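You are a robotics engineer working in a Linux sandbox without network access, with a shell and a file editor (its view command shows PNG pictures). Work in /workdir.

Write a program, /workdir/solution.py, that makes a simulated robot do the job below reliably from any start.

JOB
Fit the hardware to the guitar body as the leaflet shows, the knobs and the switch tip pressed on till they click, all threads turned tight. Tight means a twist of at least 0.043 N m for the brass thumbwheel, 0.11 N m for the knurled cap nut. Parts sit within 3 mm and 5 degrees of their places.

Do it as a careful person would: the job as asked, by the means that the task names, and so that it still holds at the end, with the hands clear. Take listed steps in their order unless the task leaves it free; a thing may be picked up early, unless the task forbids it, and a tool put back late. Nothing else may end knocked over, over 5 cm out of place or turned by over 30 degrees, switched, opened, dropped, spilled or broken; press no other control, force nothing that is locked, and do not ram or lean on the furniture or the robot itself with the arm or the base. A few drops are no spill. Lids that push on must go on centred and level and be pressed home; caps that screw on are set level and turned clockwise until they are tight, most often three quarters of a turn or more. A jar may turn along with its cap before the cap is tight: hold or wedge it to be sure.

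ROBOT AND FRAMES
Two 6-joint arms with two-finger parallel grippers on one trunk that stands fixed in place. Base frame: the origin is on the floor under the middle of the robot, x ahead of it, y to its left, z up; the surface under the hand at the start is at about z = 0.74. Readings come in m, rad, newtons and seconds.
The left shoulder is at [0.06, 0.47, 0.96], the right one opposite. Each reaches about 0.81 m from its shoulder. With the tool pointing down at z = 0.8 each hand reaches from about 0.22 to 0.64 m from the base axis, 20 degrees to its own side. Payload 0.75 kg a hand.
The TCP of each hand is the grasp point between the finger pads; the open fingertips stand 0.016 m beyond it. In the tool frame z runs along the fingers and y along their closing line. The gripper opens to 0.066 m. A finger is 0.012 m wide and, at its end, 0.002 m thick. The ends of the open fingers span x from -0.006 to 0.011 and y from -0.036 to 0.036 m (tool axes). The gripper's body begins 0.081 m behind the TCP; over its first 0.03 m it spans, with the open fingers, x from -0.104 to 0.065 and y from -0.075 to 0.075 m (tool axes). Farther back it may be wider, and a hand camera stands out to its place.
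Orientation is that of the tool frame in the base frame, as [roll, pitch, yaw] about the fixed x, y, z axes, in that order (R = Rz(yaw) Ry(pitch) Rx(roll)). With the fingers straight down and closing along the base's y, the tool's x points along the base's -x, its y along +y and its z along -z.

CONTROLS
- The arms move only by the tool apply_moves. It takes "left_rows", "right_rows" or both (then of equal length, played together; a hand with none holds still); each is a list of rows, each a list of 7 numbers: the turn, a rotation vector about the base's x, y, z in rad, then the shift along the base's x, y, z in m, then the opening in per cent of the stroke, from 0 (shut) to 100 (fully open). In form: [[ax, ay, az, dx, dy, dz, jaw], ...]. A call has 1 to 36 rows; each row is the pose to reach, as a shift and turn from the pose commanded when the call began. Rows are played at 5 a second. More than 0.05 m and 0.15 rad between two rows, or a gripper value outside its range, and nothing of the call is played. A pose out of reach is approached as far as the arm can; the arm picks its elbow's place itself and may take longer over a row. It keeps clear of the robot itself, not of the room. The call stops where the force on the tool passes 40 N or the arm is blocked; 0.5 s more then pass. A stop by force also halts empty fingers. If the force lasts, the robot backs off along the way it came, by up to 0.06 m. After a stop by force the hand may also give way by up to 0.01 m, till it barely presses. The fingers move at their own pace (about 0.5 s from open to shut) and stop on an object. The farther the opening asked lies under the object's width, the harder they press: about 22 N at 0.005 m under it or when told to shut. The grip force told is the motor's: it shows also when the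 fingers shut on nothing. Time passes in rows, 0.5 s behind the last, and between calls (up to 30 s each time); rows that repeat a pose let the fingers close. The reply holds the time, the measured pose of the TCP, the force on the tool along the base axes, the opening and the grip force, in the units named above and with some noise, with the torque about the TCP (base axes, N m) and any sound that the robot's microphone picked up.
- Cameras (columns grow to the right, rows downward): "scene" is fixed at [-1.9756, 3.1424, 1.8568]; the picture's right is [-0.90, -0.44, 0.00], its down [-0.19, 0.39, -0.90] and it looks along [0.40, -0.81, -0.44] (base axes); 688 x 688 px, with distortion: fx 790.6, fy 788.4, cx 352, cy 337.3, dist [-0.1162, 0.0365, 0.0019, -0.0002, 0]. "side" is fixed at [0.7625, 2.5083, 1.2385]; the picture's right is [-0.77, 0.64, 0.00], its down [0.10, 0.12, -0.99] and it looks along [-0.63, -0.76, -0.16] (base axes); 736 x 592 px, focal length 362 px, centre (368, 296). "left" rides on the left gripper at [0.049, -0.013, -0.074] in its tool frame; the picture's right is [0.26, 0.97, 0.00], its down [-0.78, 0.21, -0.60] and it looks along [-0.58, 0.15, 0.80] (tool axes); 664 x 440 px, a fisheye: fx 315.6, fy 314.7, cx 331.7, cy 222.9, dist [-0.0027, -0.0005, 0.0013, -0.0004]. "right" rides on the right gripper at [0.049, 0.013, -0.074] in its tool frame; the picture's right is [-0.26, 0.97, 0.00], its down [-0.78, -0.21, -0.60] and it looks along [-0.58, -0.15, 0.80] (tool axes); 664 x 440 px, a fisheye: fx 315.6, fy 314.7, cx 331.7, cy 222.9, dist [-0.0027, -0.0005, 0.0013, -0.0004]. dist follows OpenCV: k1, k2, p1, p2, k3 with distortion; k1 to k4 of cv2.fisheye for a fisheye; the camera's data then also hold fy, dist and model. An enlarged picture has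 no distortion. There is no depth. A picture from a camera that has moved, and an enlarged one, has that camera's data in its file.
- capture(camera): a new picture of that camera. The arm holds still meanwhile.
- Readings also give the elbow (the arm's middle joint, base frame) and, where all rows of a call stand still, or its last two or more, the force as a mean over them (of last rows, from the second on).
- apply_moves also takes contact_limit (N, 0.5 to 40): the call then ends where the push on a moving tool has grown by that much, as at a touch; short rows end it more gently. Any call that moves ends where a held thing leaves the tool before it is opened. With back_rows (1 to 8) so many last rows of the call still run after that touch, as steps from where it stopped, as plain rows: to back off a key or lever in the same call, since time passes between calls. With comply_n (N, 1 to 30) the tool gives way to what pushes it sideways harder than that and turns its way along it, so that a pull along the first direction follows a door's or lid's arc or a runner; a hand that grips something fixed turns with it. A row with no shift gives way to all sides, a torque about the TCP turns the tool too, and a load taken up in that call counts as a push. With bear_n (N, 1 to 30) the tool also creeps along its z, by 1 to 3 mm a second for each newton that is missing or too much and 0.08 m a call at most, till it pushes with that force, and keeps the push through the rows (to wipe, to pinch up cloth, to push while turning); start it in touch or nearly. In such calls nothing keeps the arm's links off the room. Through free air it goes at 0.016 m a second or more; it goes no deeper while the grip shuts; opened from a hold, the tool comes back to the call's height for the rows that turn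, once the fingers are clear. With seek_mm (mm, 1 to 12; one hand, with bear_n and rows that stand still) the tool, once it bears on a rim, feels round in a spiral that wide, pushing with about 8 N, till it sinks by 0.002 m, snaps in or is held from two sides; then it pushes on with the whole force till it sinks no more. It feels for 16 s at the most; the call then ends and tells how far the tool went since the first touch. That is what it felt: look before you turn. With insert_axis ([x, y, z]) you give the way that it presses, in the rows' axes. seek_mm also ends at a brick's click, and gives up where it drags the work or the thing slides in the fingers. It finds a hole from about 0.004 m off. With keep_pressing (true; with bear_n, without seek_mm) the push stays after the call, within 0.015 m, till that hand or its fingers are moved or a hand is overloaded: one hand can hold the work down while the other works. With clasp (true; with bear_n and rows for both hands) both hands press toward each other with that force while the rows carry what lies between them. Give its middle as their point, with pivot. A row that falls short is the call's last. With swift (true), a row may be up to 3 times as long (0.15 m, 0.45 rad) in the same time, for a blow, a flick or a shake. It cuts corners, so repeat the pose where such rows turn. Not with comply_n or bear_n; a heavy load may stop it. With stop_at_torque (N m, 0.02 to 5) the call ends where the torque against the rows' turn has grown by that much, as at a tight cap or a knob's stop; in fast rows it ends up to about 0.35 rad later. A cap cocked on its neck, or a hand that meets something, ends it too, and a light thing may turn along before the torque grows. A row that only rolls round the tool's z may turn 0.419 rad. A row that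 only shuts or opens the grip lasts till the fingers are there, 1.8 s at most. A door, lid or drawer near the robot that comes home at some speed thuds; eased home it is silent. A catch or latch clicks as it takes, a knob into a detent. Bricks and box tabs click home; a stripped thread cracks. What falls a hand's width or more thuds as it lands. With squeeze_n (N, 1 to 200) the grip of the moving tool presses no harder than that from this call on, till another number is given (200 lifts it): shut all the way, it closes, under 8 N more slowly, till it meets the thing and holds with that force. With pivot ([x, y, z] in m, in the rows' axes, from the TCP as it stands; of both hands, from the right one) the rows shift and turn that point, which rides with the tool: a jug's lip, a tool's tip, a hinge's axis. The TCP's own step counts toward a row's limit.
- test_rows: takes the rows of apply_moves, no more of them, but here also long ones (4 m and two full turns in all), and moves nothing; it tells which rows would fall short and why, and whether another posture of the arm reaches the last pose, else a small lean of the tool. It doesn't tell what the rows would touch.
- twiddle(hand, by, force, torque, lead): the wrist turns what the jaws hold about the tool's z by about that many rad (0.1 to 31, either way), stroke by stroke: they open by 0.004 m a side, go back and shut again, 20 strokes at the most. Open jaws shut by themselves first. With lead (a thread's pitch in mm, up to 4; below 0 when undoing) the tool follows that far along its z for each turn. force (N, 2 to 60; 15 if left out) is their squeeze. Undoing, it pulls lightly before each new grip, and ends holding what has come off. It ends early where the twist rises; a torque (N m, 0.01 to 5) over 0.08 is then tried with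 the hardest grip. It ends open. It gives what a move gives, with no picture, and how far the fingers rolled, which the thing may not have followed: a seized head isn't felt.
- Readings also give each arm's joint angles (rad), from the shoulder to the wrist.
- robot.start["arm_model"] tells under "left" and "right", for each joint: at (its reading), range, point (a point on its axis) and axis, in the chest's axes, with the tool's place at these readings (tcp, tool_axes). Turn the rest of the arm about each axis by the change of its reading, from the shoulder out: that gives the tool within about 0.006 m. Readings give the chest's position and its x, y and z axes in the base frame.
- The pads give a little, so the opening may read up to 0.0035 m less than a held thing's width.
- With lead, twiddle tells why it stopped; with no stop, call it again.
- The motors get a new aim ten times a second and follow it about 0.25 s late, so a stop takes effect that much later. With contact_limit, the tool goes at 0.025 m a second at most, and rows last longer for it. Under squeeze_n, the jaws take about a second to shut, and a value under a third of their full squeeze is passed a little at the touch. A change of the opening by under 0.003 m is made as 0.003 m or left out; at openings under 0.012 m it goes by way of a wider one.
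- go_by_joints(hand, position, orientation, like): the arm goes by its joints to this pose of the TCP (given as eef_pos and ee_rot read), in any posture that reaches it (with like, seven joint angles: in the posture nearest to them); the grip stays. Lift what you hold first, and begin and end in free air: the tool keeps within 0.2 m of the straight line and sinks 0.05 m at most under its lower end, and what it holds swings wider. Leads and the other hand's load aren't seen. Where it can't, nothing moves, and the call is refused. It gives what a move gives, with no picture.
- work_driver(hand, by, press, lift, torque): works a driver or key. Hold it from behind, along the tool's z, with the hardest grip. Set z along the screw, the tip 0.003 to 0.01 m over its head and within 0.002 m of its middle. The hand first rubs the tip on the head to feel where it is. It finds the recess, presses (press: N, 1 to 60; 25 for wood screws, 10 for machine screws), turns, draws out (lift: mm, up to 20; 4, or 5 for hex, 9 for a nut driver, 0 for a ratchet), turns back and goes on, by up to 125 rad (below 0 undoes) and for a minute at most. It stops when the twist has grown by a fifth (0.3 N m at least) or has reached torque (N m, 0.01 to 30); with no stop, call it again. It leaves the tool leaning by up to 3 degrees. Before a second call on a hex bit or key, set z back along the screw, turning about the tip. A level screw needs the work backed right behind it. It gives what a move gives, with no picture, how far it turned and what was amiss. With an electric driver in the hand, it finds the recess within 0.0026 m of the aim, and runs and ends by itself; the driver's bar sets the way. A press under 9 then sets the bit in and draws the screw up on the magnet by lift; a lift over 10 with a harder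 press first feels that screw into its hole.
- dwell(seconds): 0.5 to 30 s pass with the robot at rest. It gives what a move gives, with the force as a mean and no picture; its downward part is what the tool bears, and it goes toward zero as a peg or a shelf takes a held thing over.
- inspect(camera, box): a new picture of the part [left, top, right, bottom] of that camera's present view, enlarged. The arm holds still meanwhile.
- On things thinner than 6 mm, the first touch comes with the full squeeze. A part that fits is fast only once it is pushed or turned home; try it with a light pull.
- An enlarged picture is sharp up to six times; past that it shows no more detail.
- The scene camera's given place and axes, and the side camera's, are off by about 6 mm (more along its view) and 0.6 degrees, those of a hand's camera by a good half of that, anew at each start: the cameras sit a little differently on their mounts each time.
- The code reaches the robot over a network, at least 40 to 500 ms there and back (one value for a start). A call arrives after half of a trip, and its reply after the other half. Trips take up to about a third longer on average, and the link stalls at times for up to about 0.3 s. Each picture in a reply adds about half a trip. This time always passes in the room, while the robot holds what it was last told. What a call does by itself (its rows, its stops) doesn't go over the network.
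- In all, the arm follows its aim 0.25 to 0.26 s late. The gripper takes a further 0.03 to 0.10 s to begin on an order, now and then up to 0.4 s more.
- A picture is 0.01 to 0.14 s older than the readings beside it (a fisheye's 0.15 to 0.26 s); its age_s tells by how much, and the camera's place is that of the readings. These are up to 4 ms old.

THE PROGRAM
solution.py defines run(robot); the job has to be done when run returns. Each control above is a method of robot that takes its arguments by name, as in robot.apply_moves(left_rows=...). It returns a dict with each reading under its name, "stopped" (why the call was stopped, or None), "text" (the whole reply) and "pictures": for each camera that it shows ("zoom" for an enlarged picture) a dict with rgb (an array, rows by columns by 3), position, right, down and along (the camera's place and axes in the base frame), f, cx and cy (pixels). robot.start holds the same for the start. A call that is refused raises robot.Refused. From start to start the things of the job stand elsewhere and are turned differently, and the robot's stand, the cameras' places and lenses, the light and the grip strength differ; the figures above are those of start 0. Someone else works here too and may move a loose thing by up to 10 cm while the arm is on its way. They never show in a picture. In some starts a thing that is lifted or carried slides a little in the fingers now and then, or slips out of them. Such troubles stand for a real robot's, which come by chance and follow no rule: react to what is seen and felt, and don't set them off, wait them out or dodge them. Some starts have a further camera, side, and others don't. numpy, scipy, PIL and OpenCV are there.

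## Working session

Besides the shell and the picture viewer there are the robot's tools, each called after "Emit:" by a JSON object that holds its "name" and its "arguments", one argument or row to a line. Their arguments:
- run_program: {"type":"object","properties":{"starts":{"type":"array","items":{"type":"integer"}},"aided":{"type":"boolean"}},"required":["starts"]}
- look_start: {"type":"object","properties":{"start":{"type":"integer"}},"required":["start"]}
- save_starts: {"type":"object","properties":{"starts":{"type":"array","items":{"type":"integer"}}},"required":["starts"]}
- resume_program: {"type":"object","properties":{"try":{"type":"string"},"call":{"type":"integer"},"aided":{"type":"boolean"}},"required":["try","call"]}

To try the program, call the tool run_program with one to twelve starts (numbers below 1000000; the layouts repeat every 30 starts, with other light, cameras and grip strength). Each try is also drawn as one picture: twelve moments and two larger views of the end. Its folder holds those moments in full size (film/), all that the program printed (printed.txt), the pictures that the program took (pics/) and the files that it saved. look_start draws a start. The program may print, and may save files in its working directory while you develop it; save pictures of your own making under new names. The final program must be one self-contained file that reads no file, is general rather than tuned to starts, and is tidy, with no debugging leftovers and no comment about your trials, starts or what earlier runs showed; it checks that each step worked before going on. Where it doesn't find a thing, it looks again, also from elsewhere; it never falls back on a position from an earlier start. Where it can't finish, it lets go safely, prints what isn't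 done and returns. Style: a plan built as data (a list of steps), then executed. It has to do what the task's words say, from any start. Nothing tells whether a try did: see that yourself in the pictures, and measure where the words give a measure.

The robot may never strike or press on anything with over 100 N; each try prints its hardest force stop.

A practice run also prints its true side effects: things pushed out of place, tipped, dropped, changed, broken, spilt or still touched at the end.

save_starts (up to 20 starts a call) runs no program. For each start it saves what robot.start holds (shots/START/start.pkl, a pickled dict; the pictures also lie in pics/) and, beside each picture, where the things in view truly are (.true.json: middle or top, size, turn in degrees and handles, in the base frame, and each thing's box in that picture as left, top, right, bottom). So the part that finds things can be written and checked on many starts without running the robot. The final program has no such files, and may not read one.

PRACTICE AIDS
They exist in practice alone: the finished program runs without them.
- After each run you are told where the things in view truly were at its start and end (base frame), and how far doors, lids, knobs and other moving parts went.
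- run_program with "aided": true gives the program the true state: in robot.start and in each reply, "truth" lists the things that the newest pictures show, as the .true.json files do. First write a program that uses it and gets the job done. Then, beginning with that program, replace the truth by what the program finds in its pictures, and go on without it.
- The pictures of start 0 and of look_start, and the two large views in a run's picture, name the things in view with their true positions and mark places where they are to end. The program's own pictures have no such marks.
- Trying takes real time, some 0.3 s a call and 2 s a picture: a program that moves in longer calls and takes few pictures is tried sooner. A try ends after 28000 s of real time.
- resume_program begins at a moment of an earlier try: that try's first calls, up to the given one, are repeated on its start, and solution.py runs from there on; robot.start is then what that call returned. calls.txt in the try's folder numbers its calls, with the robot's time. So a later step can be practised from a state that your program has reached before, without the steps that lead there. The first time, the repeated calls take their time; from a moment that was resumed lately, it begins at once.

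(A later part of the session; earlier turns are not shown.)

```bash
cd /workdir && cat src/50_arm.py src/60_world.py dev/rec.py
```

```text
# ---------------------------------------------------------------- moving an arm

STROKE = 66 * MM
FRICTION_LAG = np.array([4.8, 12.8, 7.0, 2.2, 1.6, 5.2]) * 1e-3
READY_JOINTS = np.array([0.0, 0.3, 1.4, 0.0, 1.4, 0.0])


class Arm:
    """One arm. Its poses are true ones, as far as the learnt joint errors tell them."""

    def __init__(self, robot, side):
        self.robot, self.side = robot, side
        start = robot.start
        self.chain = Chain(start["arm_model"][side],
                           pose(start["chest position"], np.transpose(start["chest axes"])))
        self.errors = np.array([0, 5, -17, 0, 0, 0, 0, 0, 0]) * 1e-3
        self.bias = np.zeros(6)
        self.jaw = STROKE
        self.command = None
        self.note(start)
        data = start["pictures"][side]
        self.lens = Lens(data)
        axes = Rotation.from_matrix(np.transpose([data["right"], data["down"], data["along"]]))
        self.mount = inverse(self.reading) @ pose(data["position"], axes.as_matrix())
        self.load = []

    def note(self, reply):
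        """Take in the readings of a reply."""
        def read(name):
            return np.array(reply[f"{self.side}_{name}"], float)
        self.reply = reply
        self.reading = pose(read("eef_pos"), Rotation.from_euler("xyz", read("ee_rot")).as_matrix())
        self.joints = self.chain.solve(self.reading, read("joint angles")[MOVING_JOINTS])[0]
        self.width, self.force = float(read("gripper_width")), read("ft_force")
        return reply

    def tool_with(self, errors):
        return pose(errors[6:]) @ self.chain.forward(self.joints + errors[:6])

    @property
    def tool(self):
        return self.tool_with(self.errors)

    @property
    def camera(self):
        return self.tool @ self.mount

    def joints_for(self, target, near=None):
        """The joint readings at which the tool is at the target, or None if it is out of reach."""
        near = self.seed(target) if near is None else near + self.errors[:6]
        joints, miss = self.chain.solve(pose(-self.errors[6:]) @ target, near)
        return joints - self.errors[:6] if miss < 1e-4 else None

    def seed(self, target):
        """Rough joint angles for a pose, with the elbow up and the wrist not flipped."""
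        wrist = target[:3, 3] - 0.2 * target[:3, 2] - self.chain.shoulder
        joints = READY_JOINTS.copy()
        joints[0] = np.arctan2(wrist[1], wrist[0])
        joints[5] = np.clip(wrap(joints[0] - np.arctan2(-target[0, 1], target[1, 1])), -3, 3)
        return joints

    def sag(self, joints):
        """How far gravity bends each joint away from its command."""
        tool, axes, points = self.chain.links(joints)
        elbow, wrist, hand = ((np.cross(place - points, -Z) * axes).sum(1)
                              for place in (points[2], points[4], carry(tool, -0.09 * Z)))
        return np.array([0, 6 + 59 * elbow[1] - 33 * wrist[1] + 36 * hand[1],
                         43 * wrist[2] - 4 * hand[2] - 0.8, 95 * hand[3], 64 * hand[4], 0]) * 1e-3

    def aim(self, joints, direction):
        """The command that brings the joints to these readings when they come in a direction."""
        return self.chain.forward(joints - self.sag(joints) - self.bias + FRICTION_LAG * direction)

    def jump(self, target):
        """Go to a pose by the joints. This also makes the commanded pose known again."""
        joints = self.joints_for(target)
        if joints is None:
            raise Trouble(f"the {self.side} hand can't reach a pose")
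        self.bias[:] = 0
        command = self.aim(joints, np.clip((joints - self.joints) / 0.004, -1, 1))
        self.note(self.robot.go_by_joints(
            hand=self.side, position=command[:3, 3].tolist(),
            orientation=Rotation.from_matrix(command[:3, :3]).as_euler("xyz").tolist(),
            like=np.insert(joints, 2, 0.0).tolist()))
        self.command = self.reading if self.reply["stopped"] else command

    def play(self, commands, **options):
        """Play commanded poses as rows, in as many calls as that takes."""
        if self.command is None:
            self.command = self.aim(self.joints, 0)
        for first in range(0, len(commands), 36):
            part = commands[first:first + 36]
            steps = [difference(command, self.command) for command in part]
            rows = [[*map(float, step[3:]), *map(float, step[:3]), 100 * self.jaw / STROKE]
                    for step in steps]
            self.note(self.robot.apply_moves(**{f"{self.side}_rows": rows}, **options))
            if self.reply["stopped"]:
                self.command = self.reading
                break
            self.command = part[-1]
        return self.reply

    def path(self, target, step, start=None):
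        """Joint readings along the straight way to a pose."""
        start = self.tool if start is None else start
        way = difference(target, start)
        count = int(max(norm(way[:3]) / step, norm(way[3:]) / (3.5 * step))) + 1
        joints = [self.joints]
        for i in range(count):
            joints.append(self.joints_for(nudged(start, way * (i + 1) / count), joints[-1]))
            if joints[-1] is None:
                raise Trouble(f"the {self.side} hand can't follow a way")
        return np.array(joints)

    def move(self, target, step=20 * MM, hold=1, **options):
        """Go straight to a pose, making up for sag and friction. Returns what is still missing."""
        joints = self.path(target, step)
        directions = np.clip(np.diff(joints, axis=0) * (len(joints) - 1) / 0.002, -1, 1)
        commands = [self.aim(*pair) for pair in zip(joints[1:], directions)]
        self.play(commands + commands[-1:] * hold, **options)
        return difference(target, self.tool)

    def settle(self, target, sideways=1 * MM, height=1.5 * MM, step=12 * MM, tries=6):
        """Move to a pose in free air and repeat that until the readings agree with it."""
        for _ in range(tries):
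            miss = self.move(target, step)
            self.bias += 0.3 * np.clip(self.joints - self.joints_for(target, self.joints), -0.01, 0.01)
            if norm(miss[:2]) < sideways and abs(miss[2]) < height:
                break
        return miss

    def grip(self, width, rows=4, **options):
        """Set the opening while the arm rests in the middle of its friction."""
        self.jaw = width
        return self.play([self.aim(self.joints, 0)] * rows, **options)

    def rest(self, seconds=0.5):
        return self.note(self.robot.dwell(seconds=seconds))

    def look(self, points=None):
        """A picture from the hand's camera, enlarged to the given points if there are any."""
        if points is None:
            data = self.robot.capture(camera=self.side)["pictures"][self.side]
        else:
            pixels = self.lens.pixels(carry(inverse(self.camera), points))
            half = np.clip(np.ptp(pixels, axis=0).max() / 2 + 6, 50, 219)
            middle = np.clip((pixels.min(0) + pixels.max(0)) / 2, half, self.lens.size - half)
            box = [int(v) for v in np.r_[middle - half, middle + half]]
            data = self.robot.inspect(camera=self.side, box=box)["pictures"]["zoom"]
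        return self.picture(data)

    def picture(self, data):
        solids = finger_solids(self.width) + self.load
        return Picture(data, self.camera, [carry(inverse(self.mount), solid) for solid in solids])


# ---------------------------------------------------------------- where the guitar and the hands are

JOINT_DOUBT = np.array([13, 5, 8, 40, 18, 45, 3, 3, 2]) * 1e-3
TOOL_DOUBT = spread_of(0.8 * MM, 0.3 * DEG)


class Tracker:
    """A Kalman filter for the guitar's place and both arms' joint errors, fed by pictures."""

    def __init__(self, arms):
        self.arms = arms
        self.place = np.zeros(3)
        self.spread = np.diag(np.r_[np.ones(3), JOINT_DOUBT, JOINT_DOUBT] ** 2)
        self.covered, self.solids = set(), []

    @staticmethod
    def frame_at(place):
        return flat_pose(place[0], place[1], TABLE_Z + BODY_HEIGHT, place[2])

    @property
    def guitar(self):
        return self.frame_at(self.place)

    def loosen(self, shift, angle):
        """Allow for the guitar having moved by about this much."""
        self.spread[:3, :3] += np.diag([shift, shift, angle]) ** 2

    def forecast(self, arm):
        """The guitar's expected pose in an arm's camera, its slope in the state and its spread."""
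        first = 3 + 9 * self.arms.index(arm)

        def seen(step):
            tool = nudged(arm.tool_with(arm.errors + step[3:12]), step[12:])
            return inverse(tool @ arm.mount) @ self.frame_at(self.place + step[:3])

        expected = seen(np.zeros(18))
        slopes = np.array([difference(seen(1e-5 * e), expected) for e in np.eye(18)]).T / 1e-5
        slope = np.zeros((6, 21))
        slope[:, :3], slope[:, first:first + 9] = slopes[:, :3], slopes[:, 3:12]
        spread = slope @ self.spread @ slope.T + slopes[:, 12:] @ TOOL_DOUBT @ slopes[:, 12:].T
        return expected, slope, spread

    def edges(self, frame):
        return guitar_edges(frame, self.covered, self.solids)

    def observe(self, arm, picture):
        """Find the guitar in a picture. Returns its pose as this arm sees it now, or None."""
        expected, slope, spread = self.forecast(arm)
        span = 2.5 * np.sqrt(np.trace(spread[:2, :2]) / 2) / norm(expected[:3, 3])
        fit = lock_on(picture, self.edges, expected, np.clip(span, 1.5 * DEG, 7.5 * DEG), spread)
        if fit.share < 0.65 or fit.matched < 20:
            return None
        gain = self.spread @ slope.T @ np.linalg.inv(spread)
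        step = gain @ difference(fit.frame, expected)
        left = np.linalg.inv(np.linalg.inv(spread) + fit.information)
        self.spread -= gain @ (spread - left) @ gain.T
        self.place += step[:3]
        for i, other in enumerate(self.arms):
            other.errors += step[3 + 9 * i:12 + 9 * i]
        return arm.camera @ fit.frame


import pickle as _pk
class Recorder:
    def __init__(s,robot):
        s.r=robot; s.start=robot.start; s.Refused=robot.Refused; s.log=[]
        s.log.append(('start',{},s.slim(robot.start)))
    def slim(s,r):
        d={k:v for k,v in r.items() if k!='pictures'}
        d['pictures']={k:{a:b for a,b in v.items() if a!='rgb'} for k,v in r.get('pictures',{}).items()}
        return d
    def __getattr__(s,name):
        def call(**kw):
            try: r=getattr(s.r,name)(**kw)
            except s.Refused as e:
                s.log.append((name,kw,{'refused':str(e)})); raise
            s.log.append((name,kw,s.slim(r))); return r
        return call
    def note(s,*a): s.log.append(('note',a,{}))
    def flush(s): _pk.dump(s.log,open('log.pkl','wb'))
```

```bash
cd /workdir && cat dev/x.py dev/e5.py dev/util.py
```

```text
np.set_printoptions(suppress=True,linewidth=170,precision=1)
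def lean(p,th,az): return pose(p,turn(Z*az)@turn(-Y*th)@DOWN)
def truth(robot,name,near=None):
    for _,_,r in robot.log[::-1]:
        T=[t for t in r.get('truth',[]) if t['name']==name]
        if T: return min(T,key=lambda t:norm(np.array(t['centre'])-near)) if near is not None else T[0]
def say(a,tag=''):
    txt=[l for l in a.reply['text'].split('\n') if not l.startswith(('left_','right_','chest','clock','right joints','left joints','left_','stopped in'))]
    print(tag,'t%.0f'%a.reply['clock'],'tool',a.tool[:3,3]*1000,np.degrees(turn_vector(a.tool[:3,:3]@DOWN.T)),'F',a.force,a.reply[a.side+'_torque'],'w %.1f'%(a.width*1000),a.reply[a.side+'_finger_force'],a.reply['stopped'] or '',' | '.join(txt))
FEAT=np.array([[-.12,-.12,0],[.05,-.11,.02],[.05,.11,0],[-.1,.03,0],[-.05,.11,0]])
def setup(robot,sides=('right',),gauge=True):
    arms=[Arm(robot,'left'),Arm(robot,'right')]; tr=Tracker(arms)
    for a,s in zip(arms,(1,-1)):
        a.jump(pose([.27,.38*s,.98],DOWN)); a.rest()
        a.mount,f=calibrate_mount(Picture(robot.capture(camera=a.side)['pictures'][a.side]),a.mount,.066)
    a=arms[1]; a.jump(pose([.36,-.08,.98],DOWN)); a.rest(); a.look()
    G=truth(robot,'guitar body'); tr.place[:]=G['centre'][0],G['centre'][1]-.018,np.radians(G['yaw']+90); tr.spread[:3,:3]=np.diag([.0005,.0005,.002])**2
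    for a,s in zip(arms,(1,-1)):
        if a.side not in sides: continue
        for p,th,az in(([.38,.05*s,.95],0,0),([.48,.17*s,.93],.2,-1.2*s),([.50,.07*s,.92],.6,-.3*s)):
            a.jump(lean(p,th,az)); a.rest(); g=tr.observe(a,a.look(carry(tr.guitar,FEAT)))
            print(a.side,g is not None and difference(g,tr.guitar)*1000,a.errors*1000)
        if a.side=='left': a.jump(pose([.27,.38*s,.98],DOWN))
    return arms[0],arms[1],tr
def keep(arms,tr,name='state.pkl'):
    _pk.dump(dict(arms=[{k:getattr(a,k) for k in('errors','bias','jaw','command','mount','load')} for a in arms],tr={k:getattr(tr,k) for k in('place','spread','covered','solids')}),open(name,'wb'))
def run(robot):
    robot=Recorder(robot); import sys; sys.stdout=open("out.txt","w",buffering=1)
    try: main(robot)
    finally: robot.flush()
def restore(robot,run):
    s=_pk.load(open(f'/workdir/runs/{run}/state.pkl','rb'))
    S=_pk.load(open(f'/workdir/runs/{s.get("root",run)}/log.pkl','rb'))[0][2]
    now=robot.start
    for p in S['pictures'].values(): p['rgb']=np.zeros((440,664,3))
    robot.start=S; arms=[Arm(robot,'left'),Arm(robot,'right')]; tr=Tracker(arms); robot.log[0]=('start',{},robot.slim(S))
    now=robot.dwell(seconds=.5)
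    for a,d in zip(arms,s['arms']): a.__dict__.update(d); a.note(now)
    tr.__dict__.update(s['tr'])
    return arms[0],arms[1],tr
CUBE=np.r_[np.eye(3),-np.eye(3)]
def brief(t): return t and (t['centre'],t['yaw'],t['tilt'],t['foot_top_z'])

import os
def ticket(name):
    for i in range(99):
        try: os.mkdir(f'/tmp/ticket_{name}_{i}'); return i
        except FileExistsError: pass
def cyl(r,z0,z1): return np.vstack([circle(Z*z,r,around(12)) for z in(z0,z1)])
def xpick(robot,a,P,tipz,width,x=.002,sq=200,r=.02):
    """P: part frame at its foot; closing line along the part's y"""
    g=pose([P[0,3],P[1,3],tipz+FINGER_TIP],P[:3,:3]@DOWN)@pose([-x,0,0])
    a.load=[]; a.jump(raised(g,.07)); a.grip(min(width+.016,.066),2); a.settle(raised(g,.03),.002,.003); a.look(P[:3,3]+r*CUBE+Z*.007)
    a.settle(g,height=.8*MM); a.grip(0,5,squeeze_n=sq); say(a,'gripped'); held=inverse(a.tool)@P; held[1,3]=0
    a.move(raised(a.tool,.08)); a.look(carry(a.tool@held,r*CUBE+Z*.007)); return held
def xover(robot,a,tr,held,place,h,az):
    def target(G,hh): return pose(carry(G,place+Z*(h+hh)),G[:3,:3]@turn(Z*az))@inverse(held)
    a.jump(target(tr.guitar,.04)); a.settle(target(tr.guitar,.025),.003,.003)
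    G=tr.observe(a,a.look(carry(tr.guitar,FEAT))); print('seen',G is not None and difference(G,tr.guitar)*1000)
    if G is None: G=tr.guitar
    return lambda hh:target(G,hh)
def rolls(a,q,lo,hi,step,**kw):
    return a.play([a.aim(np.r_[q[:5],v],0) for v in np.linspace(lo,hi,int(abs(hi-lo)/step)+2)[1:]],**kw)
def at_joints(a,q): return pose(a.errors[6:])@a.chain.forward(q+a.errors[:6])
def screwtest(robot,a,tr,name,P,tipz,dia,pinname,mode,tip_end):
    held=xpick(robot,a,P,tipz,dia); pin=PINS[pinname]; a.load=[carry(held,cyl(dia/2+.001,0,.014))]
    T=xover(robot,a,tr,held,pin.place,pin.height,.6)
    a.settle(T(.004),.7*MM)
    for h in(-.006,-.012,-.02): m=a.move(T(h),step=.003,hold=1); say(a,f'h {h} miss {m*1000}')
    def see(): a.look(carry(tr.guitar,pin.place+.02*CUBE+Z*.01)); print('   ',brief(truth(robot,name,a.tool[:3,3])),brief(truth(robot,'guitar body')))
    see()
    c=(T(0)@held)[:3,3]; c[2]=a.tool[2,3]-.001
    q=a.joints_for(pose(c,T(0)),a.joints); a.jaw=dia+.012; a.play([a.aim(q,0)]*2)
    def stroke(lo,hi,sq,step,dz=0,**kw):
        q=a.joints_for(pose(c-Z*dz,T(0)),a.joints)
        rolls(a,q,a.joints[5],lo,.4); q[5]=lo; a.settle(at_joints(a,q),1.2*MM,1*MM,tries=3)
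        a.jaw=0; a.play([a.aim(q,0)]*(3 if sq>20 else 6),squeeze_n=sq)
        rolls(a,q,lo,hi,step,**kw); say(a,f'sq {sq} turned {a.joints[5]-lo:.2f} lag {1000*(hi-a.joints[5]):.0f}')
        a.jaw=dia+.012; a.play([a.aim(np.r_[q[:5],a.joints[5]],0)]*2); see()
    if mode==0:
        for i in range(4): stroke(-2.8,2.8,200,.35,min(i*.0006,tip_end))
        for sq in(5,5,5,5,5,5,8,8,12,12,16,200,200,200): stroke(0,.7,sq,.1,tip_end)
    else:
        for i in range(8): stroke(-2.8,2.8,200,.12,min(i*.0006,tip_end),stop_at_torque=[.05,.08][mode-1])
        for i in range(3): stroke(0,1,200,.1,tip_end)
def presstest(robot,a,tr,name,P,tipz,dia,pinname,mode):
    held=xpick(robot,a,P,tipz,dia); pin=PINS[pinname]; a.load=[carry(held,cyl(dia/2+.001,0,.018))]
    T=xover(robot,a,tr,held,pin.place,pin.height,.6)
    def see(): a.look(carry(tr.guitar,pin.place+.02*CUBE+Z*.015)); print('   ',brief(truth(robot,name,a.tool[:3,3])),brief(truth(robot,'guitar body')))
    a.settle(T(.004),.7*MM); see()
    for h in(-.006,-.012,-.02): m=a.move(T(h),step=.003,hold=1); say(a,f'h {h} miss {m*1000}')
    see()
    if mode==0:
        for h in(-.03,-.04,-.055,-.07):
            a.play([raised(a.command,-.005*(i+1)) for i in range(3)]); say(a,f'h {h} miss {difference(T(0),a.tool)*1000}'); see()
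    else:
        for n in(6,12,20,28):
            a.play([a.command]*15,bear_n=n); say(a,f'bear {n} miss {difference(T(0),a.tool)*1000}'); see()
    a.command=None; a.grip(dia+.014); a.play([raised(a.command,.02),raised(a.command,.05)]); see()
def main(robot):
    k=ticket('e5'); print('experiment',k)
    l,a,tr=setup(robot,('left','right') if k>=6 else ('right',))
    if k in(0,1,2): screwtest(robot,a,tr,'brass thumbwheel',flat_pose(.493,-.351,.756,.3),.7575,.019,'near post',k,.003)
    if k==3: screwtest(robot,a,tr,'knurled cap nut',flat_pose(.413,-.457,.74,.3),.744,.018,'near stud',0,.003)
    if k in(4,5):
        presstest(robot,a,tr,'control knob',flat_pose(.345,-.047,.74,.8),.745,.023,'first shaft',k-4)
        presstest(robot,a,tr,'switch tip',flat_pose(.383,-.33,.74,.3),.743,.011,'lever',k-4)
    if k>=6:
        pin=PINS['near post']; g=pose(carry(tr.guitar,pin.place+Z*(.004+FINGER_TIP)),turn(Z*(np.pi/2))@DOWN)@pose([-.003,0,0])
        a.jump(raised(g,.05)); a.grip(.025); a.settle(raised(g,.02)); a.settle(g); a.grip(0); say(a,'post')
        for d in(.04,.08,.12,.16):
            a.move(pose([-d,0.01,0])@g,step=.008); say(a,f'pull {d}'); a.look(); print(brief(truth(robot,'guitar body')))
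        a.move(a.tool); a.grip(.025); a.move(raised(a.tool,.12)); a.look()
        G=truth(robot,'guitar body'); yaw=np.radians(G['yaw']+90); tr.place[:]=*(G['centre'][:2]-turn(Z*yaw)[:2,1]*.018),yaw; tr.loosen(.003,.02)
        print(tr.observe(a,a.look(carry(tr.guitar,FEAT))) is not None,tr.place*1000); a.jump(pose([.27,-.38,.98],DOWN))
        held=xpick(robot,l,flat_pose(.517,.315,.74,np.radians(-78)),.756,.036,r=.05)
        l.load=[carry(held,np.array([[x,y,z] for x in(-.043,.043) for y in(-.018,.018) for z in(0,.026)]))]
        T=xover(robot,l,tr,held,CAVITIES['neck cavity'],0,0)
        def see(): l.look(carry(l.tool@held,.055*CUBE)); print('   ',brief(truth(robot,'black pickup')),brief(truth(robot,'guitar body')),(l.tool@held)[:3,3]*1000)
        l.settle(T(.004),.6*MM); see()
        for h in(-.004,-.01): m=l.move(T(h),step=.002,hold=1); say(l,f'h {h} miss {m*1000}'); see()
        if k==6: l.play([l.command]*10,bear_n=5,seek_mm=4); say(l,'seek'); see()
        else:
            c=l.command
            for amp in(1,2):
                l.play([nudged(c,amp*np.array([.002*np.cos(i*.7),.002*np.sin(i*.7),0,0,0,.012*np.sin(i*.3)])) for i in range(35)]+[c]); say(l,'wiggle'); see()
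            m=l.move(T(-.025),step=.002,hold=1); say(l,f'miss {m*1000}'); see()
        l.command=None; l.grip(.05); l.play([raised(l.command,.02),raised(l.command,.05)]); see()
    keep([l,a],tr)
import pickle, json, glob, os, sys, time
for _f in sorted(glob.glob('/workdir/src/*.py')): exec(compile(open(_f).read(),_f,'exec'))
np.set_printoptions(suppress=True,linewidth=170,precision=3)
def loadlog(run):
    L=pickle.load(open(f'/workdir/runs/{run}/log.pkl','rb'))
    files={}
    for f in sorted(glob.glob(f'/workdir/runs/{run}/pics/*.png')):
        files.setdefault(f.split('_')[-1][:-4],[]).append(f)
    cnt={}
    for name,kw,r in L:
        for k,p in r.get('pictures',{}).items():
            i=cnt.get(k,0); cnt[k]=i+1
            if i<len(files.get(k,[])): p['file']=files[k][i]
    return L
def withrgb(p):
    p=dict(p); p['rgb']=cv2.imread(p['file'])[:,:,::-1]; return p
def campose(p): return pose(p['position'],Rotation.from_matrix(np.array([p['right'],p['down'],p['along']]).T).as_matrix())
def readpose(r,h): return pose(r[h+'_eef_pos'],Rotation.from_euler('xyz',r[h+'_ee_rot']).as_matrix())
def overlay(pic,items=(),sc=1,rot=True,text=None,rad=14):
    im=cv2.resize(np.clip(pic.image[:,:,::-1],0,255).astype(np.uint8),None,fx=sc,fy=sc,interpolation=cv2.INTER_CUBIC if sc>1 else cv2.INTER_AREA)
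    for uv,col in items:
        for u in uv:
            if np.abs(u).max()<5000: cv2.circle(im,tuple(np.round(((u+.5)*sc-.5)*16).astype(int).tolist()),rad,col,-1,cv2.LINE_AA,4)
    if rot: im=np.ascontiguousarray(im[::-1,::-1])
    if text: cv2.putText(im,text,(4,14),0,.45,(0,255,255),1,cv2.LINE_AA)
    return im
def edge_overlay(pic,edges,frame,**kw):
    keep,px,_=project_edges(pic,edges.seen_from(frame))
    return overlay(pic,[(px[keep],(0,255,0)),(px[~keep],(255,0,0))],**kw)
def sheet(ims,cols,out='/tmp/a.png'):
    h=max(i.shape[0] for i in ims);w=max(i.shape[1] for i in ims)
    ims=[cv2.copyMakeBorder(i,0,h-i.shape[0],0,w-i.shape[1],0) for i in ims]
    ims+=[np.zeros_like(ims[0])]*(-len(ims)%cols)
    cv2.imwrite(out,np.vstack([np.hstack(ims[i:i+cols]) for i in range(0,len(ims),cols)]))
```

View /workdir/start0/pics/000_scene.png

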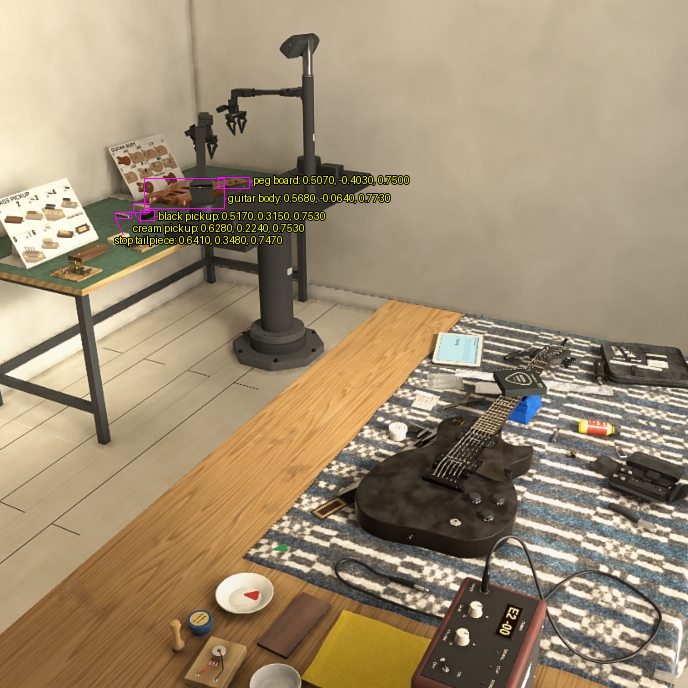

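```bash
cd /workdir && ls runs && ls runs/010_start0 runs/010_start0/pics && cat summ2.py && python3 summ2.py | cut -c1-260 | head -70
```

```text
003_start1
004_start0
005_start0
006_start0
007_start0
007_start10
007_start2
007_start9
008_start0
008_start2
008_start5
008_start7
009_start0
010_start0
010_start1
010_start2
010_start20
010_start21
010_start7
011_start0
012_start0
013_start120
013_start150
013_start180
013_start210
013_start240
013_start30
013_start60
013_start90
runs/010_start0:
calls.txt
film
film.png
log.pkl
pics
printed.txt
solution.py

runs/010_start0/pics:
000_left.json
000_left.png
000_right.json
000_right.png
000_scene.json
000_scene.png
000_side.json
000_side.png
005_left.json
005_left.png
007_left.json
007_left.png
009_left.json
009_left.png
012_left.json
012_left.png
015_right.json
015_right.png
018_right.json
018_right.png
020_right.json
020_right.png
022_right.json
022_right.png
026_zoom.json
026_zoom.png
029_zoom.json
029_zoom.png
031_zoom.json
031_zoom.png
034_zoom.json
034_zoom.png
036_zoom.json
036_zoom.png
039_zoom.json
039_zoom.png
041_zoom.json
041_zoom.png
044_zoom.json
044_zoom.png
046_zoom.json
046_zoom.png
049_zoom.json
049_zoom.png
051_zoom.json
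051_zoom.png
054_zoom.json
054_zoom.png
058_zoom.json
058_zoom.png
060_zoom.json
060_zoom.png
063_zoom.json
063_zoom.png
065_zoom.json
065_zoom.png
068_zoom.json
068_zoom.png
070_zoom.json
070_zoom.png
073_zoom.json
073_zoom.png
075_zoom.json
075_zoom.png
078_zoom.json
078_zoom.png
080_zoom.json
080_zoom.png
083_zoom.json
083_zoom.png
085_zoom.json
085_zoom.png
import json,glob,pickle,sys
import numpy as np
ab={'black pickup':'BP','cream pickup':'CP','brass thumbwheel':'tw','bridge':'BR','control knob':'kn','guitar body':'G','knurled cap nut':'nut','peg board':'PB','stop tailpiece':'TP','switch tip':'tip'}
for s in range(30):
    d=pickle.load(open(f'shots/{s}/start.pkl','rb'))
    T={}
    for f in glob.glob(f'shots/{s}/pics/*.true.json'):
        for t in json.load(open(f))['things']:
            T[(t['name'],tuple(t['centre']))]=t
    o=[]
    for k in sorted(T):
        t=T[k]
        n=ab.get(t['name'],t['name'])
        if n in('tw',): continue
        x='%s(%.2f,%.2f'%(n,t['centre'][0],t['centre'][1])
        if n in('G',): x+=',%d'%t['yaw']
        if t['tilt']: x+=' T%d'%t['tilt']
        if t['foot_top_z'][0]>0.742: x+=' z%.3f'%t['foot_top_z'][0]
        o.append(x+')')
    print(s,len(d['pictures']),' '.join(o))
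0 4 BP(0.52,0.32) BR(0.34,0.09) kn(0.27,-0.36) kn(0.34,-0.05) CP(0.63,0.22) G(0.57,-0.06,-90) nut(0.41,-0.46) nut(0.50,-0.31) PB(0.51,-0.40) TP(0.64,0.35) tip(0.38,-0.33)
1 4 BP(0.50,0.47) BR(0.30,0.32) kn(0.34,-0.28) kn(0.41,-0.29) CP(0.29,0.20) nut(0.37,-0.19) nut(0.47,-0.45) TP(0.60,0.33) tip(0.52,-0.39)
2 4 BP(0.41,0.41) BR(0.61,0.38) kn(0.46,-0.51) kn(0.62,-0.25) CP(0.56,0.29) G(0.57,-0.01,-90) nut(0.44,-0.41 T88) nut(0.68,-0.33) PB(0.50,-0.33) TP(0.70,0.43) tip(0.63,-0.43)
3 4 BP(0.48,0.38) BR(0.71,0.30) kn(0.34,-0.27) kn(0.75,-0.28) CP(0.32,0.32) G(0.57,-0.01,-90) nut(0.38,-0.40) nut(0.57,-0.45) PB(0.49,-0.33) TP(0.60,0.29) tip(0.57,-0.32)
4 4 BP(0.36,0.24) BR(0.56,0.29) kn(0.39,-0.43) kn(0.55,-0.47) CP(0.64,0.29) G(0.57,-0.01,-90) nut(0.54,-0.40 z0.750) nut(0.70,-0.30) PB(0.49,-0.34) TP(0.45,0.44) tip(0.60,-0.40)
5 4 BP(0.33,0.08) BR(0.45,0.38) kn(0.30,-0.38) kn(0.63,-0.46) CP(0.54,0.28) G(0.57,-0.06,-90) nut(0.36,-0.10) nut(0.68,-0.39) PB(0.52,-0.45) TP(0.70,0.25) tip(0.39,-0.30)
6 4 BP(0.65,0.30) BR(0.60,0.40) kn(0.38,-0.30) kn(0.64,-0.35) CP(0.48,0.28) G(0.57,-0.01,-90) nut(0.60,-0.30) nut(0.63,-0.41) PB(0.49,-0.33) TP(0.40,0.41) tip(0.69,-0.26)
7 4 BP(0.55,0.21) BR(0.41,0.34) kn(0.38,-0.32) kn(0.41,-0.26) CP(0.42,0.20) nut(0.50,-0.29) nut(0.62,-0.33) TP(0.63,0.24) tip(0.54,-0.44 T90)
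8 4 BP(0.48,0.46) BR(0.31,0.16) kn(0.39,-0.22) kn(0.70,-0.32) CP(0.54,0.26) G(0.57,-0.01,-90) nut(0.43,-0.34 T88) nut(0.46,-0.46) PB(0.50,-0.34) TP(0.73,0.36)
9 4 BP(0.55,0.41) BR(0.46,0.27) kn(0.59,-0.27) kn(0.64,-0.41) CP(0.56,0.28) G(0.57,-0.01,-90) nut(0.58,-0.33) nut(0.64,-0.46) PB(0.47,-0.34) TP(0.68,0.41) tip(0.38,-0.25)
10 4 BP(0.48,0.25) BR(0.52,0.38) kn(0.30,-0.42) kn(0.69,-0.39) CP(0.35,0.12) G(0.57,-0.01,-90) nut(0.54,-0.42 T86) nut(0.65,-0.34) PB(0.54,-0.33) TP(0.61,0.32) tip(0.62,-0.39 T89)
11 4 BP(0.50,0.28) BR(0.53,0.42) kn(0.40,-0.26) kn(0.51,-0.45) CP(0.32,0.24) G(0.57,-0.01,-90) nut(0.37,-0.09) nut(0.60,-0.43) PB(0.54,-0.32) TP(0.44,0.43) tip(0.73,-0.27)
12 4 BP(0.52,0.46) BR(0.53,0.35) kn(0.30,-0.34) kn(0.77,-0.38) CP(0.39,0.30) G(0.57,-0.01,-90) nut(0.39,-0.23) nut(0.40,-0.40) PB(0.53,-0.33) TP(0.62,0.23)
13 4 BP(0.44,0.32) BR(0.70,0.28) kn(0.67,-0.34) kn(0.67,-0.41) CP(0.55,0.27) G(0.57,-0.01,-90) nut(0.36,-0.19) nut(0.40,-0.33) PB(0.53,-0.34) TP(0.57,0.42) tip(0.42,-0.27)
14 4 BP(0.55,0.28) BR(0.42,0.27) kn(0.39,-0.12) kn(0.40,-0.37) CP(0.57,0.41) G(0.57,-0.01,-90) nut(0.38,-0.05) nut(0.40,-0.42) PB(0.51,-0.35) TP(0.63,0.26) tip(0.51,-0.26)
15 4 BP(0.64,0.34) BR(0.72,0.25) kn(0.41,-0.26) kn(0.64,-0.45) CP(0.35,0.41) G(0.57,-0.01,-90) nut(0.37,-0.38) nut(0.67,-0.32) PB(0.53,-0.32) TP(0.44,0.35) tip(0.36,-0.27)
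16 4 BP(0.35,-0.03) BR(0.47,0.44) kn(0.45,-0.47) kn(0.62,-0.25) CP(0.40,0.31) G(0.57,-0.01,-90) nut(0.63,-0.40) nut(0.65,-0.24) PB(0.49,-0.34) TP(0.71,0.31)
17 4 BP(0.37,0.27) BR(0.68,0.27) kn(0.58,-0.27) kn(0.66,-0.42) CP(0.33,0.14) G(0.57,-0.01,-90) nut(0.42,-0.35 z0.750) nut(0.61,-0.43) PB(0.41,-0.34) TP(0.53,0.27) tip(0.66,-0.25)
18 4 BP(0.52,0.37) BR(0.45,0.28) kn(0.65,-0.43) kn(0.75,-0.41) CP(0.46,0.20) G(0.57,-0.06,-90) nut(0.36,-0.36) nut(0.61,-0.38) PB(0.52,-0.42) TP(0.68,0.21) tip(0.67,-0.30)
19 4 BP(0.46,0.28) BR(0.30,0.24) kn(0.39,-0.21) kn(0.63,-0.34) CP(0.64,0.39) G(0.57,-0.01,-90) nut(0.47,-0.44) nut(0.58,-0.46) PB(0.51,-0.32) TP(0.50,0.41) tip(0.52,-0.48)
20 4 BP(0.68,0.22) BR(0.71,0.31) kn(0.28,-0.20) kn(0.77,-0.38) CP(0.59,0.43) drilled block(0.28,0.67) nut(0.44,-0.37) nut(0.49,-0.33) pickup cover(0.45,0.65) pole piece(0.28,0.62 z0.745) pole piece(0.28,0.65 z0.745) pole piece(0.28,0.71 z0.745) TP(0.49,0.24) t
21 4 BP(0.39,0.19) BR(0.61,0.28) kn(0.36,-0.18) kn(0.64,-0.30) CP(0.58,0.18) G(0.62,-0.06,-90) nut(0.48,-0.50 T86) nut(0.54,-0.37 T28 z0.748) PB(0.52,-0.41) TP(0.59,0.36) tip(0.61,-0.36)
22 4 BP(0.55,0.42) BR(0.55,0.22) kn(0.58,-0.37) kn(0.74,-0.30) CP(0.42,0.34) G(0.57,-0.01,-90) nut(0.39,-0.18) nut(0.67,-0.30) PB(0.43,-0.33) TP(0.66,0.34) tip(0.47,-0.45)
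23 4 BP(0.47,0.28) BR(0.64,0.44) kn(0.62,-0.35) kn(0.64,-0.30) CP(0.35,0.25) G(0.57,-0.01,-90) nut(0.48,-0.25) PB(0.48,-0.34) TP(0.58,0.26) tip(0.64,-0.23)
24 4 BP(0.60,0.48) BR(0.69,0.26) kn(0.54,-0.28) kn(0.66,-0.34) CP(0.51,0.32) G(0.57,-0.01,-90) nut(0.38,-0.10) nut(0.56,-0.44) PB(0.40,-0.36) TP(0.36,0.34) tip(0.44,-0.33 T89 z0.747)
25 4 BP(0.29,0.35) BR(0.46,0.28) kn(0.62,-0.31) kn(0.68,-0.47) CP(0.57,0.26) G(0.57,-0.01,-90) nut(0.39,-0.14) nut(0.66,-0.42) PB(0.50,-0.32) TP(0.32,0.13) tip(0.42,-0.37)
26 4 BP(0.32,0.29) BR(0.73,0.31) kn(0.48,-0.53) kn(0.72,-0.46) CP(0.41,0.29) G(0.57,-0.01,-90) nut(0.37,-0.37) nut(0.66,-0.38) PB(0.49,-0.34) TP(0.59,0.34) tip(0.64,-0.36)
27 4 BP(0.52,0.43) BR(0.60,0.44) kn(0.36,-0.26) kn(0.53,-0.42) CP(0.63,0.31) G(0.57,-0.01,-90) nut(0.36,-0.40) nut(0.36,-0.08) PB(0.43,-0.37) TP(0.35,0.13) tip(0.57,-0.40)
28 4 BP(0.33,0.07) BR(0.66,0.34) kn(0.37,-0.35) kn(0.66,-0.34) CP(0.41,0.45) G(0.57,-0.01,-90) nut(0.39,-0.35) nut(0.58,-0.41) PB(0.47,-0.32) TP(0.51,0.24)
29 4 BP(0.61,0.28) BR(0.66,0.36) kn(0.32,-0.25) kn(0.51,-0.25) CP(0.50,0.28) G(0.57,-0.01,-90) nut(0.37,-0.20) nut(0.41,-0.43) PB(0.51,-0.36) TP(0.77,0.35) tip(0.60,-0.41)
```

```bash
cd /workdir && cat mont.py && python3 mont.py 2 1 runs/010_start0/pics/0{05_left,07_left,09_left,12_left,15_right,18_right,20_right,22_right}.png; cat shots/0/pics/000_right.true.json | head -60
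```

```text
import sys
from PIL import Image, ImageDraw
def mont(fs,out='/tmp/a.png',cols=3,rot=True,sc=1.0):
    ims=[Image.open(f).convert('RGB') for f in fs]
    if rot: ims=[m.rotate(180) for m in ims]
    if sc!=1: ims=[m.resize((int(m.width*sc),int(m.height*sc)),Image.LANCZOS) for m in ims]
    w=max(m.width for m in ims); rows=[ims[i:i+cols] for i in range(0,len(ims),cols)]
    W=Image.new('RGB',(w*cols,sum(max(m.height for m in r) for r in rows)))
    y=0;k=0
    for r in rows:
        for i,m in enumerate(r):
            ImageDraw.Draw(m).text((4,4),'/'.join(fs[k].split('/')[-3:]),fill='yellow'); k+=1
            W.paste(m,(w*i,y))
        y+=max(m.height for m in r)
    W.save(out)
if __name__=='__main__':
    mont(sys.argv[3:],cols=int(sys.argv[1]),sc=float(sys.argv[2]))
{"time_s": 0.0, "things": [{"name": "cream pickup", "centre": [0.628, 0.224, 0.753], "size": [0.035, 0.086, 0.026], "yaw": -101.0, "tilt": 0, "foot_top_z": [0.74, 0.766], "box": [625, 142, 652, 169]}, {"name": "black pickup", "centre": [0.517, 0.315, 0.753], "size": [0.035, 0.086, 0.026], "yaw": -168.0, "tilt": 0, "foot_top_z": [0.74, 0.766], "box": [644, 82, 682, 135]}, {"name": "bridge", "centre": [0.338, 0.093, 0.747], "size": [0.014, 0.088, 0.014], "yaw": -95.0, "tilt": 0, "foot_top_z": [0.74, 0.753], "box": [563, -37, 624, 48]}, {"name": "stop tailpiece", "centre": [0.641, 0.348, 0.747], "size": [0.018, 0.102, 0.015], "yaw": -99.0, "tilt": 0, "foot_top_z": [0.74, 0.755], "box": [657, 138, 675, 170]}, {"name": "brass thumbwheel", "centre": [0.493, -0.351, 0.759], "size": [0.019, 0.019, 0.007], "yaw": 71.0, "tilt": 0, "foot_top_z": [0.756, 0.763], "box": [314, 147, 330, 163]}, {"name": "brass thumbwheel", "centre": [0.478, -0.393, 0.759], "size": [0.019, 0.019, 0.007], "yaw": 71.0, "tilt":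 0, "foot_top_z": [0.756, 0.763], "box": [278, 145, 295, 161]}, {"name": "knurled cap nut", "centre": [0.504, -0.31, 0.747], "size": [0.018, 0.018, 0.014], "yaw": 20.0, "tilt": 0, "foot_top_z": [0.74, 0.753], "box": [347, 144, 362, 159]}, {"name": "knurled cap nut", "centre": [0.413, -0.457, 0.747], "size": [0.018, 0.018, 0.014], "yaw": 167.0, "tilt": 0, "foot_top_z": [0.74, 0.753], "box": [216, 109, 233, 126]}, {"name": "control knob", "centre": [0.345, -0.047, 0.748], "size": [0.023, 0.023, 0.017], "yaw": -85.0, "tilt": 0, "foot_top_z": [0.74, 0.757], "box": [510, -8, 539, 19]}, {"name": "control knob", "centre": [0.268, -0.365, 0.748], "size": [0.023, 0.023, 0.017], "yaw": 123.0, "tilt": 0, "foot_top_z": [0.74, 0.757], "box": [246, -26, 271, -3]}, {"name": "switch tip", "centre": [0.383, -0.33, 0.748], "size": [0.011, 0.011, 0.017], "yaw": -128.0, "tilt": 0, "foot_top_z": [0.74, 0.757], "box": [310, 61, 320, 71]}, {"name": "peg board", "centre": [0.507, -0.403, 0.75], "size": [0.144, 0.116, 0.02], "yaw": -109.0, "tilt": 0, "foot_top_z": [0.74, 0.76], "box": [228, 122, 344, 212]}, {"name": "guitar body", "centre": [0.568, -0.064, 0.773], "size": [0.408, 0.296, 0.066], "yaw": -90.0, "tilt": 0, "foot_top_z": [0.74, 0.806], "box": [384, 37, 632, 266]}]}
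```

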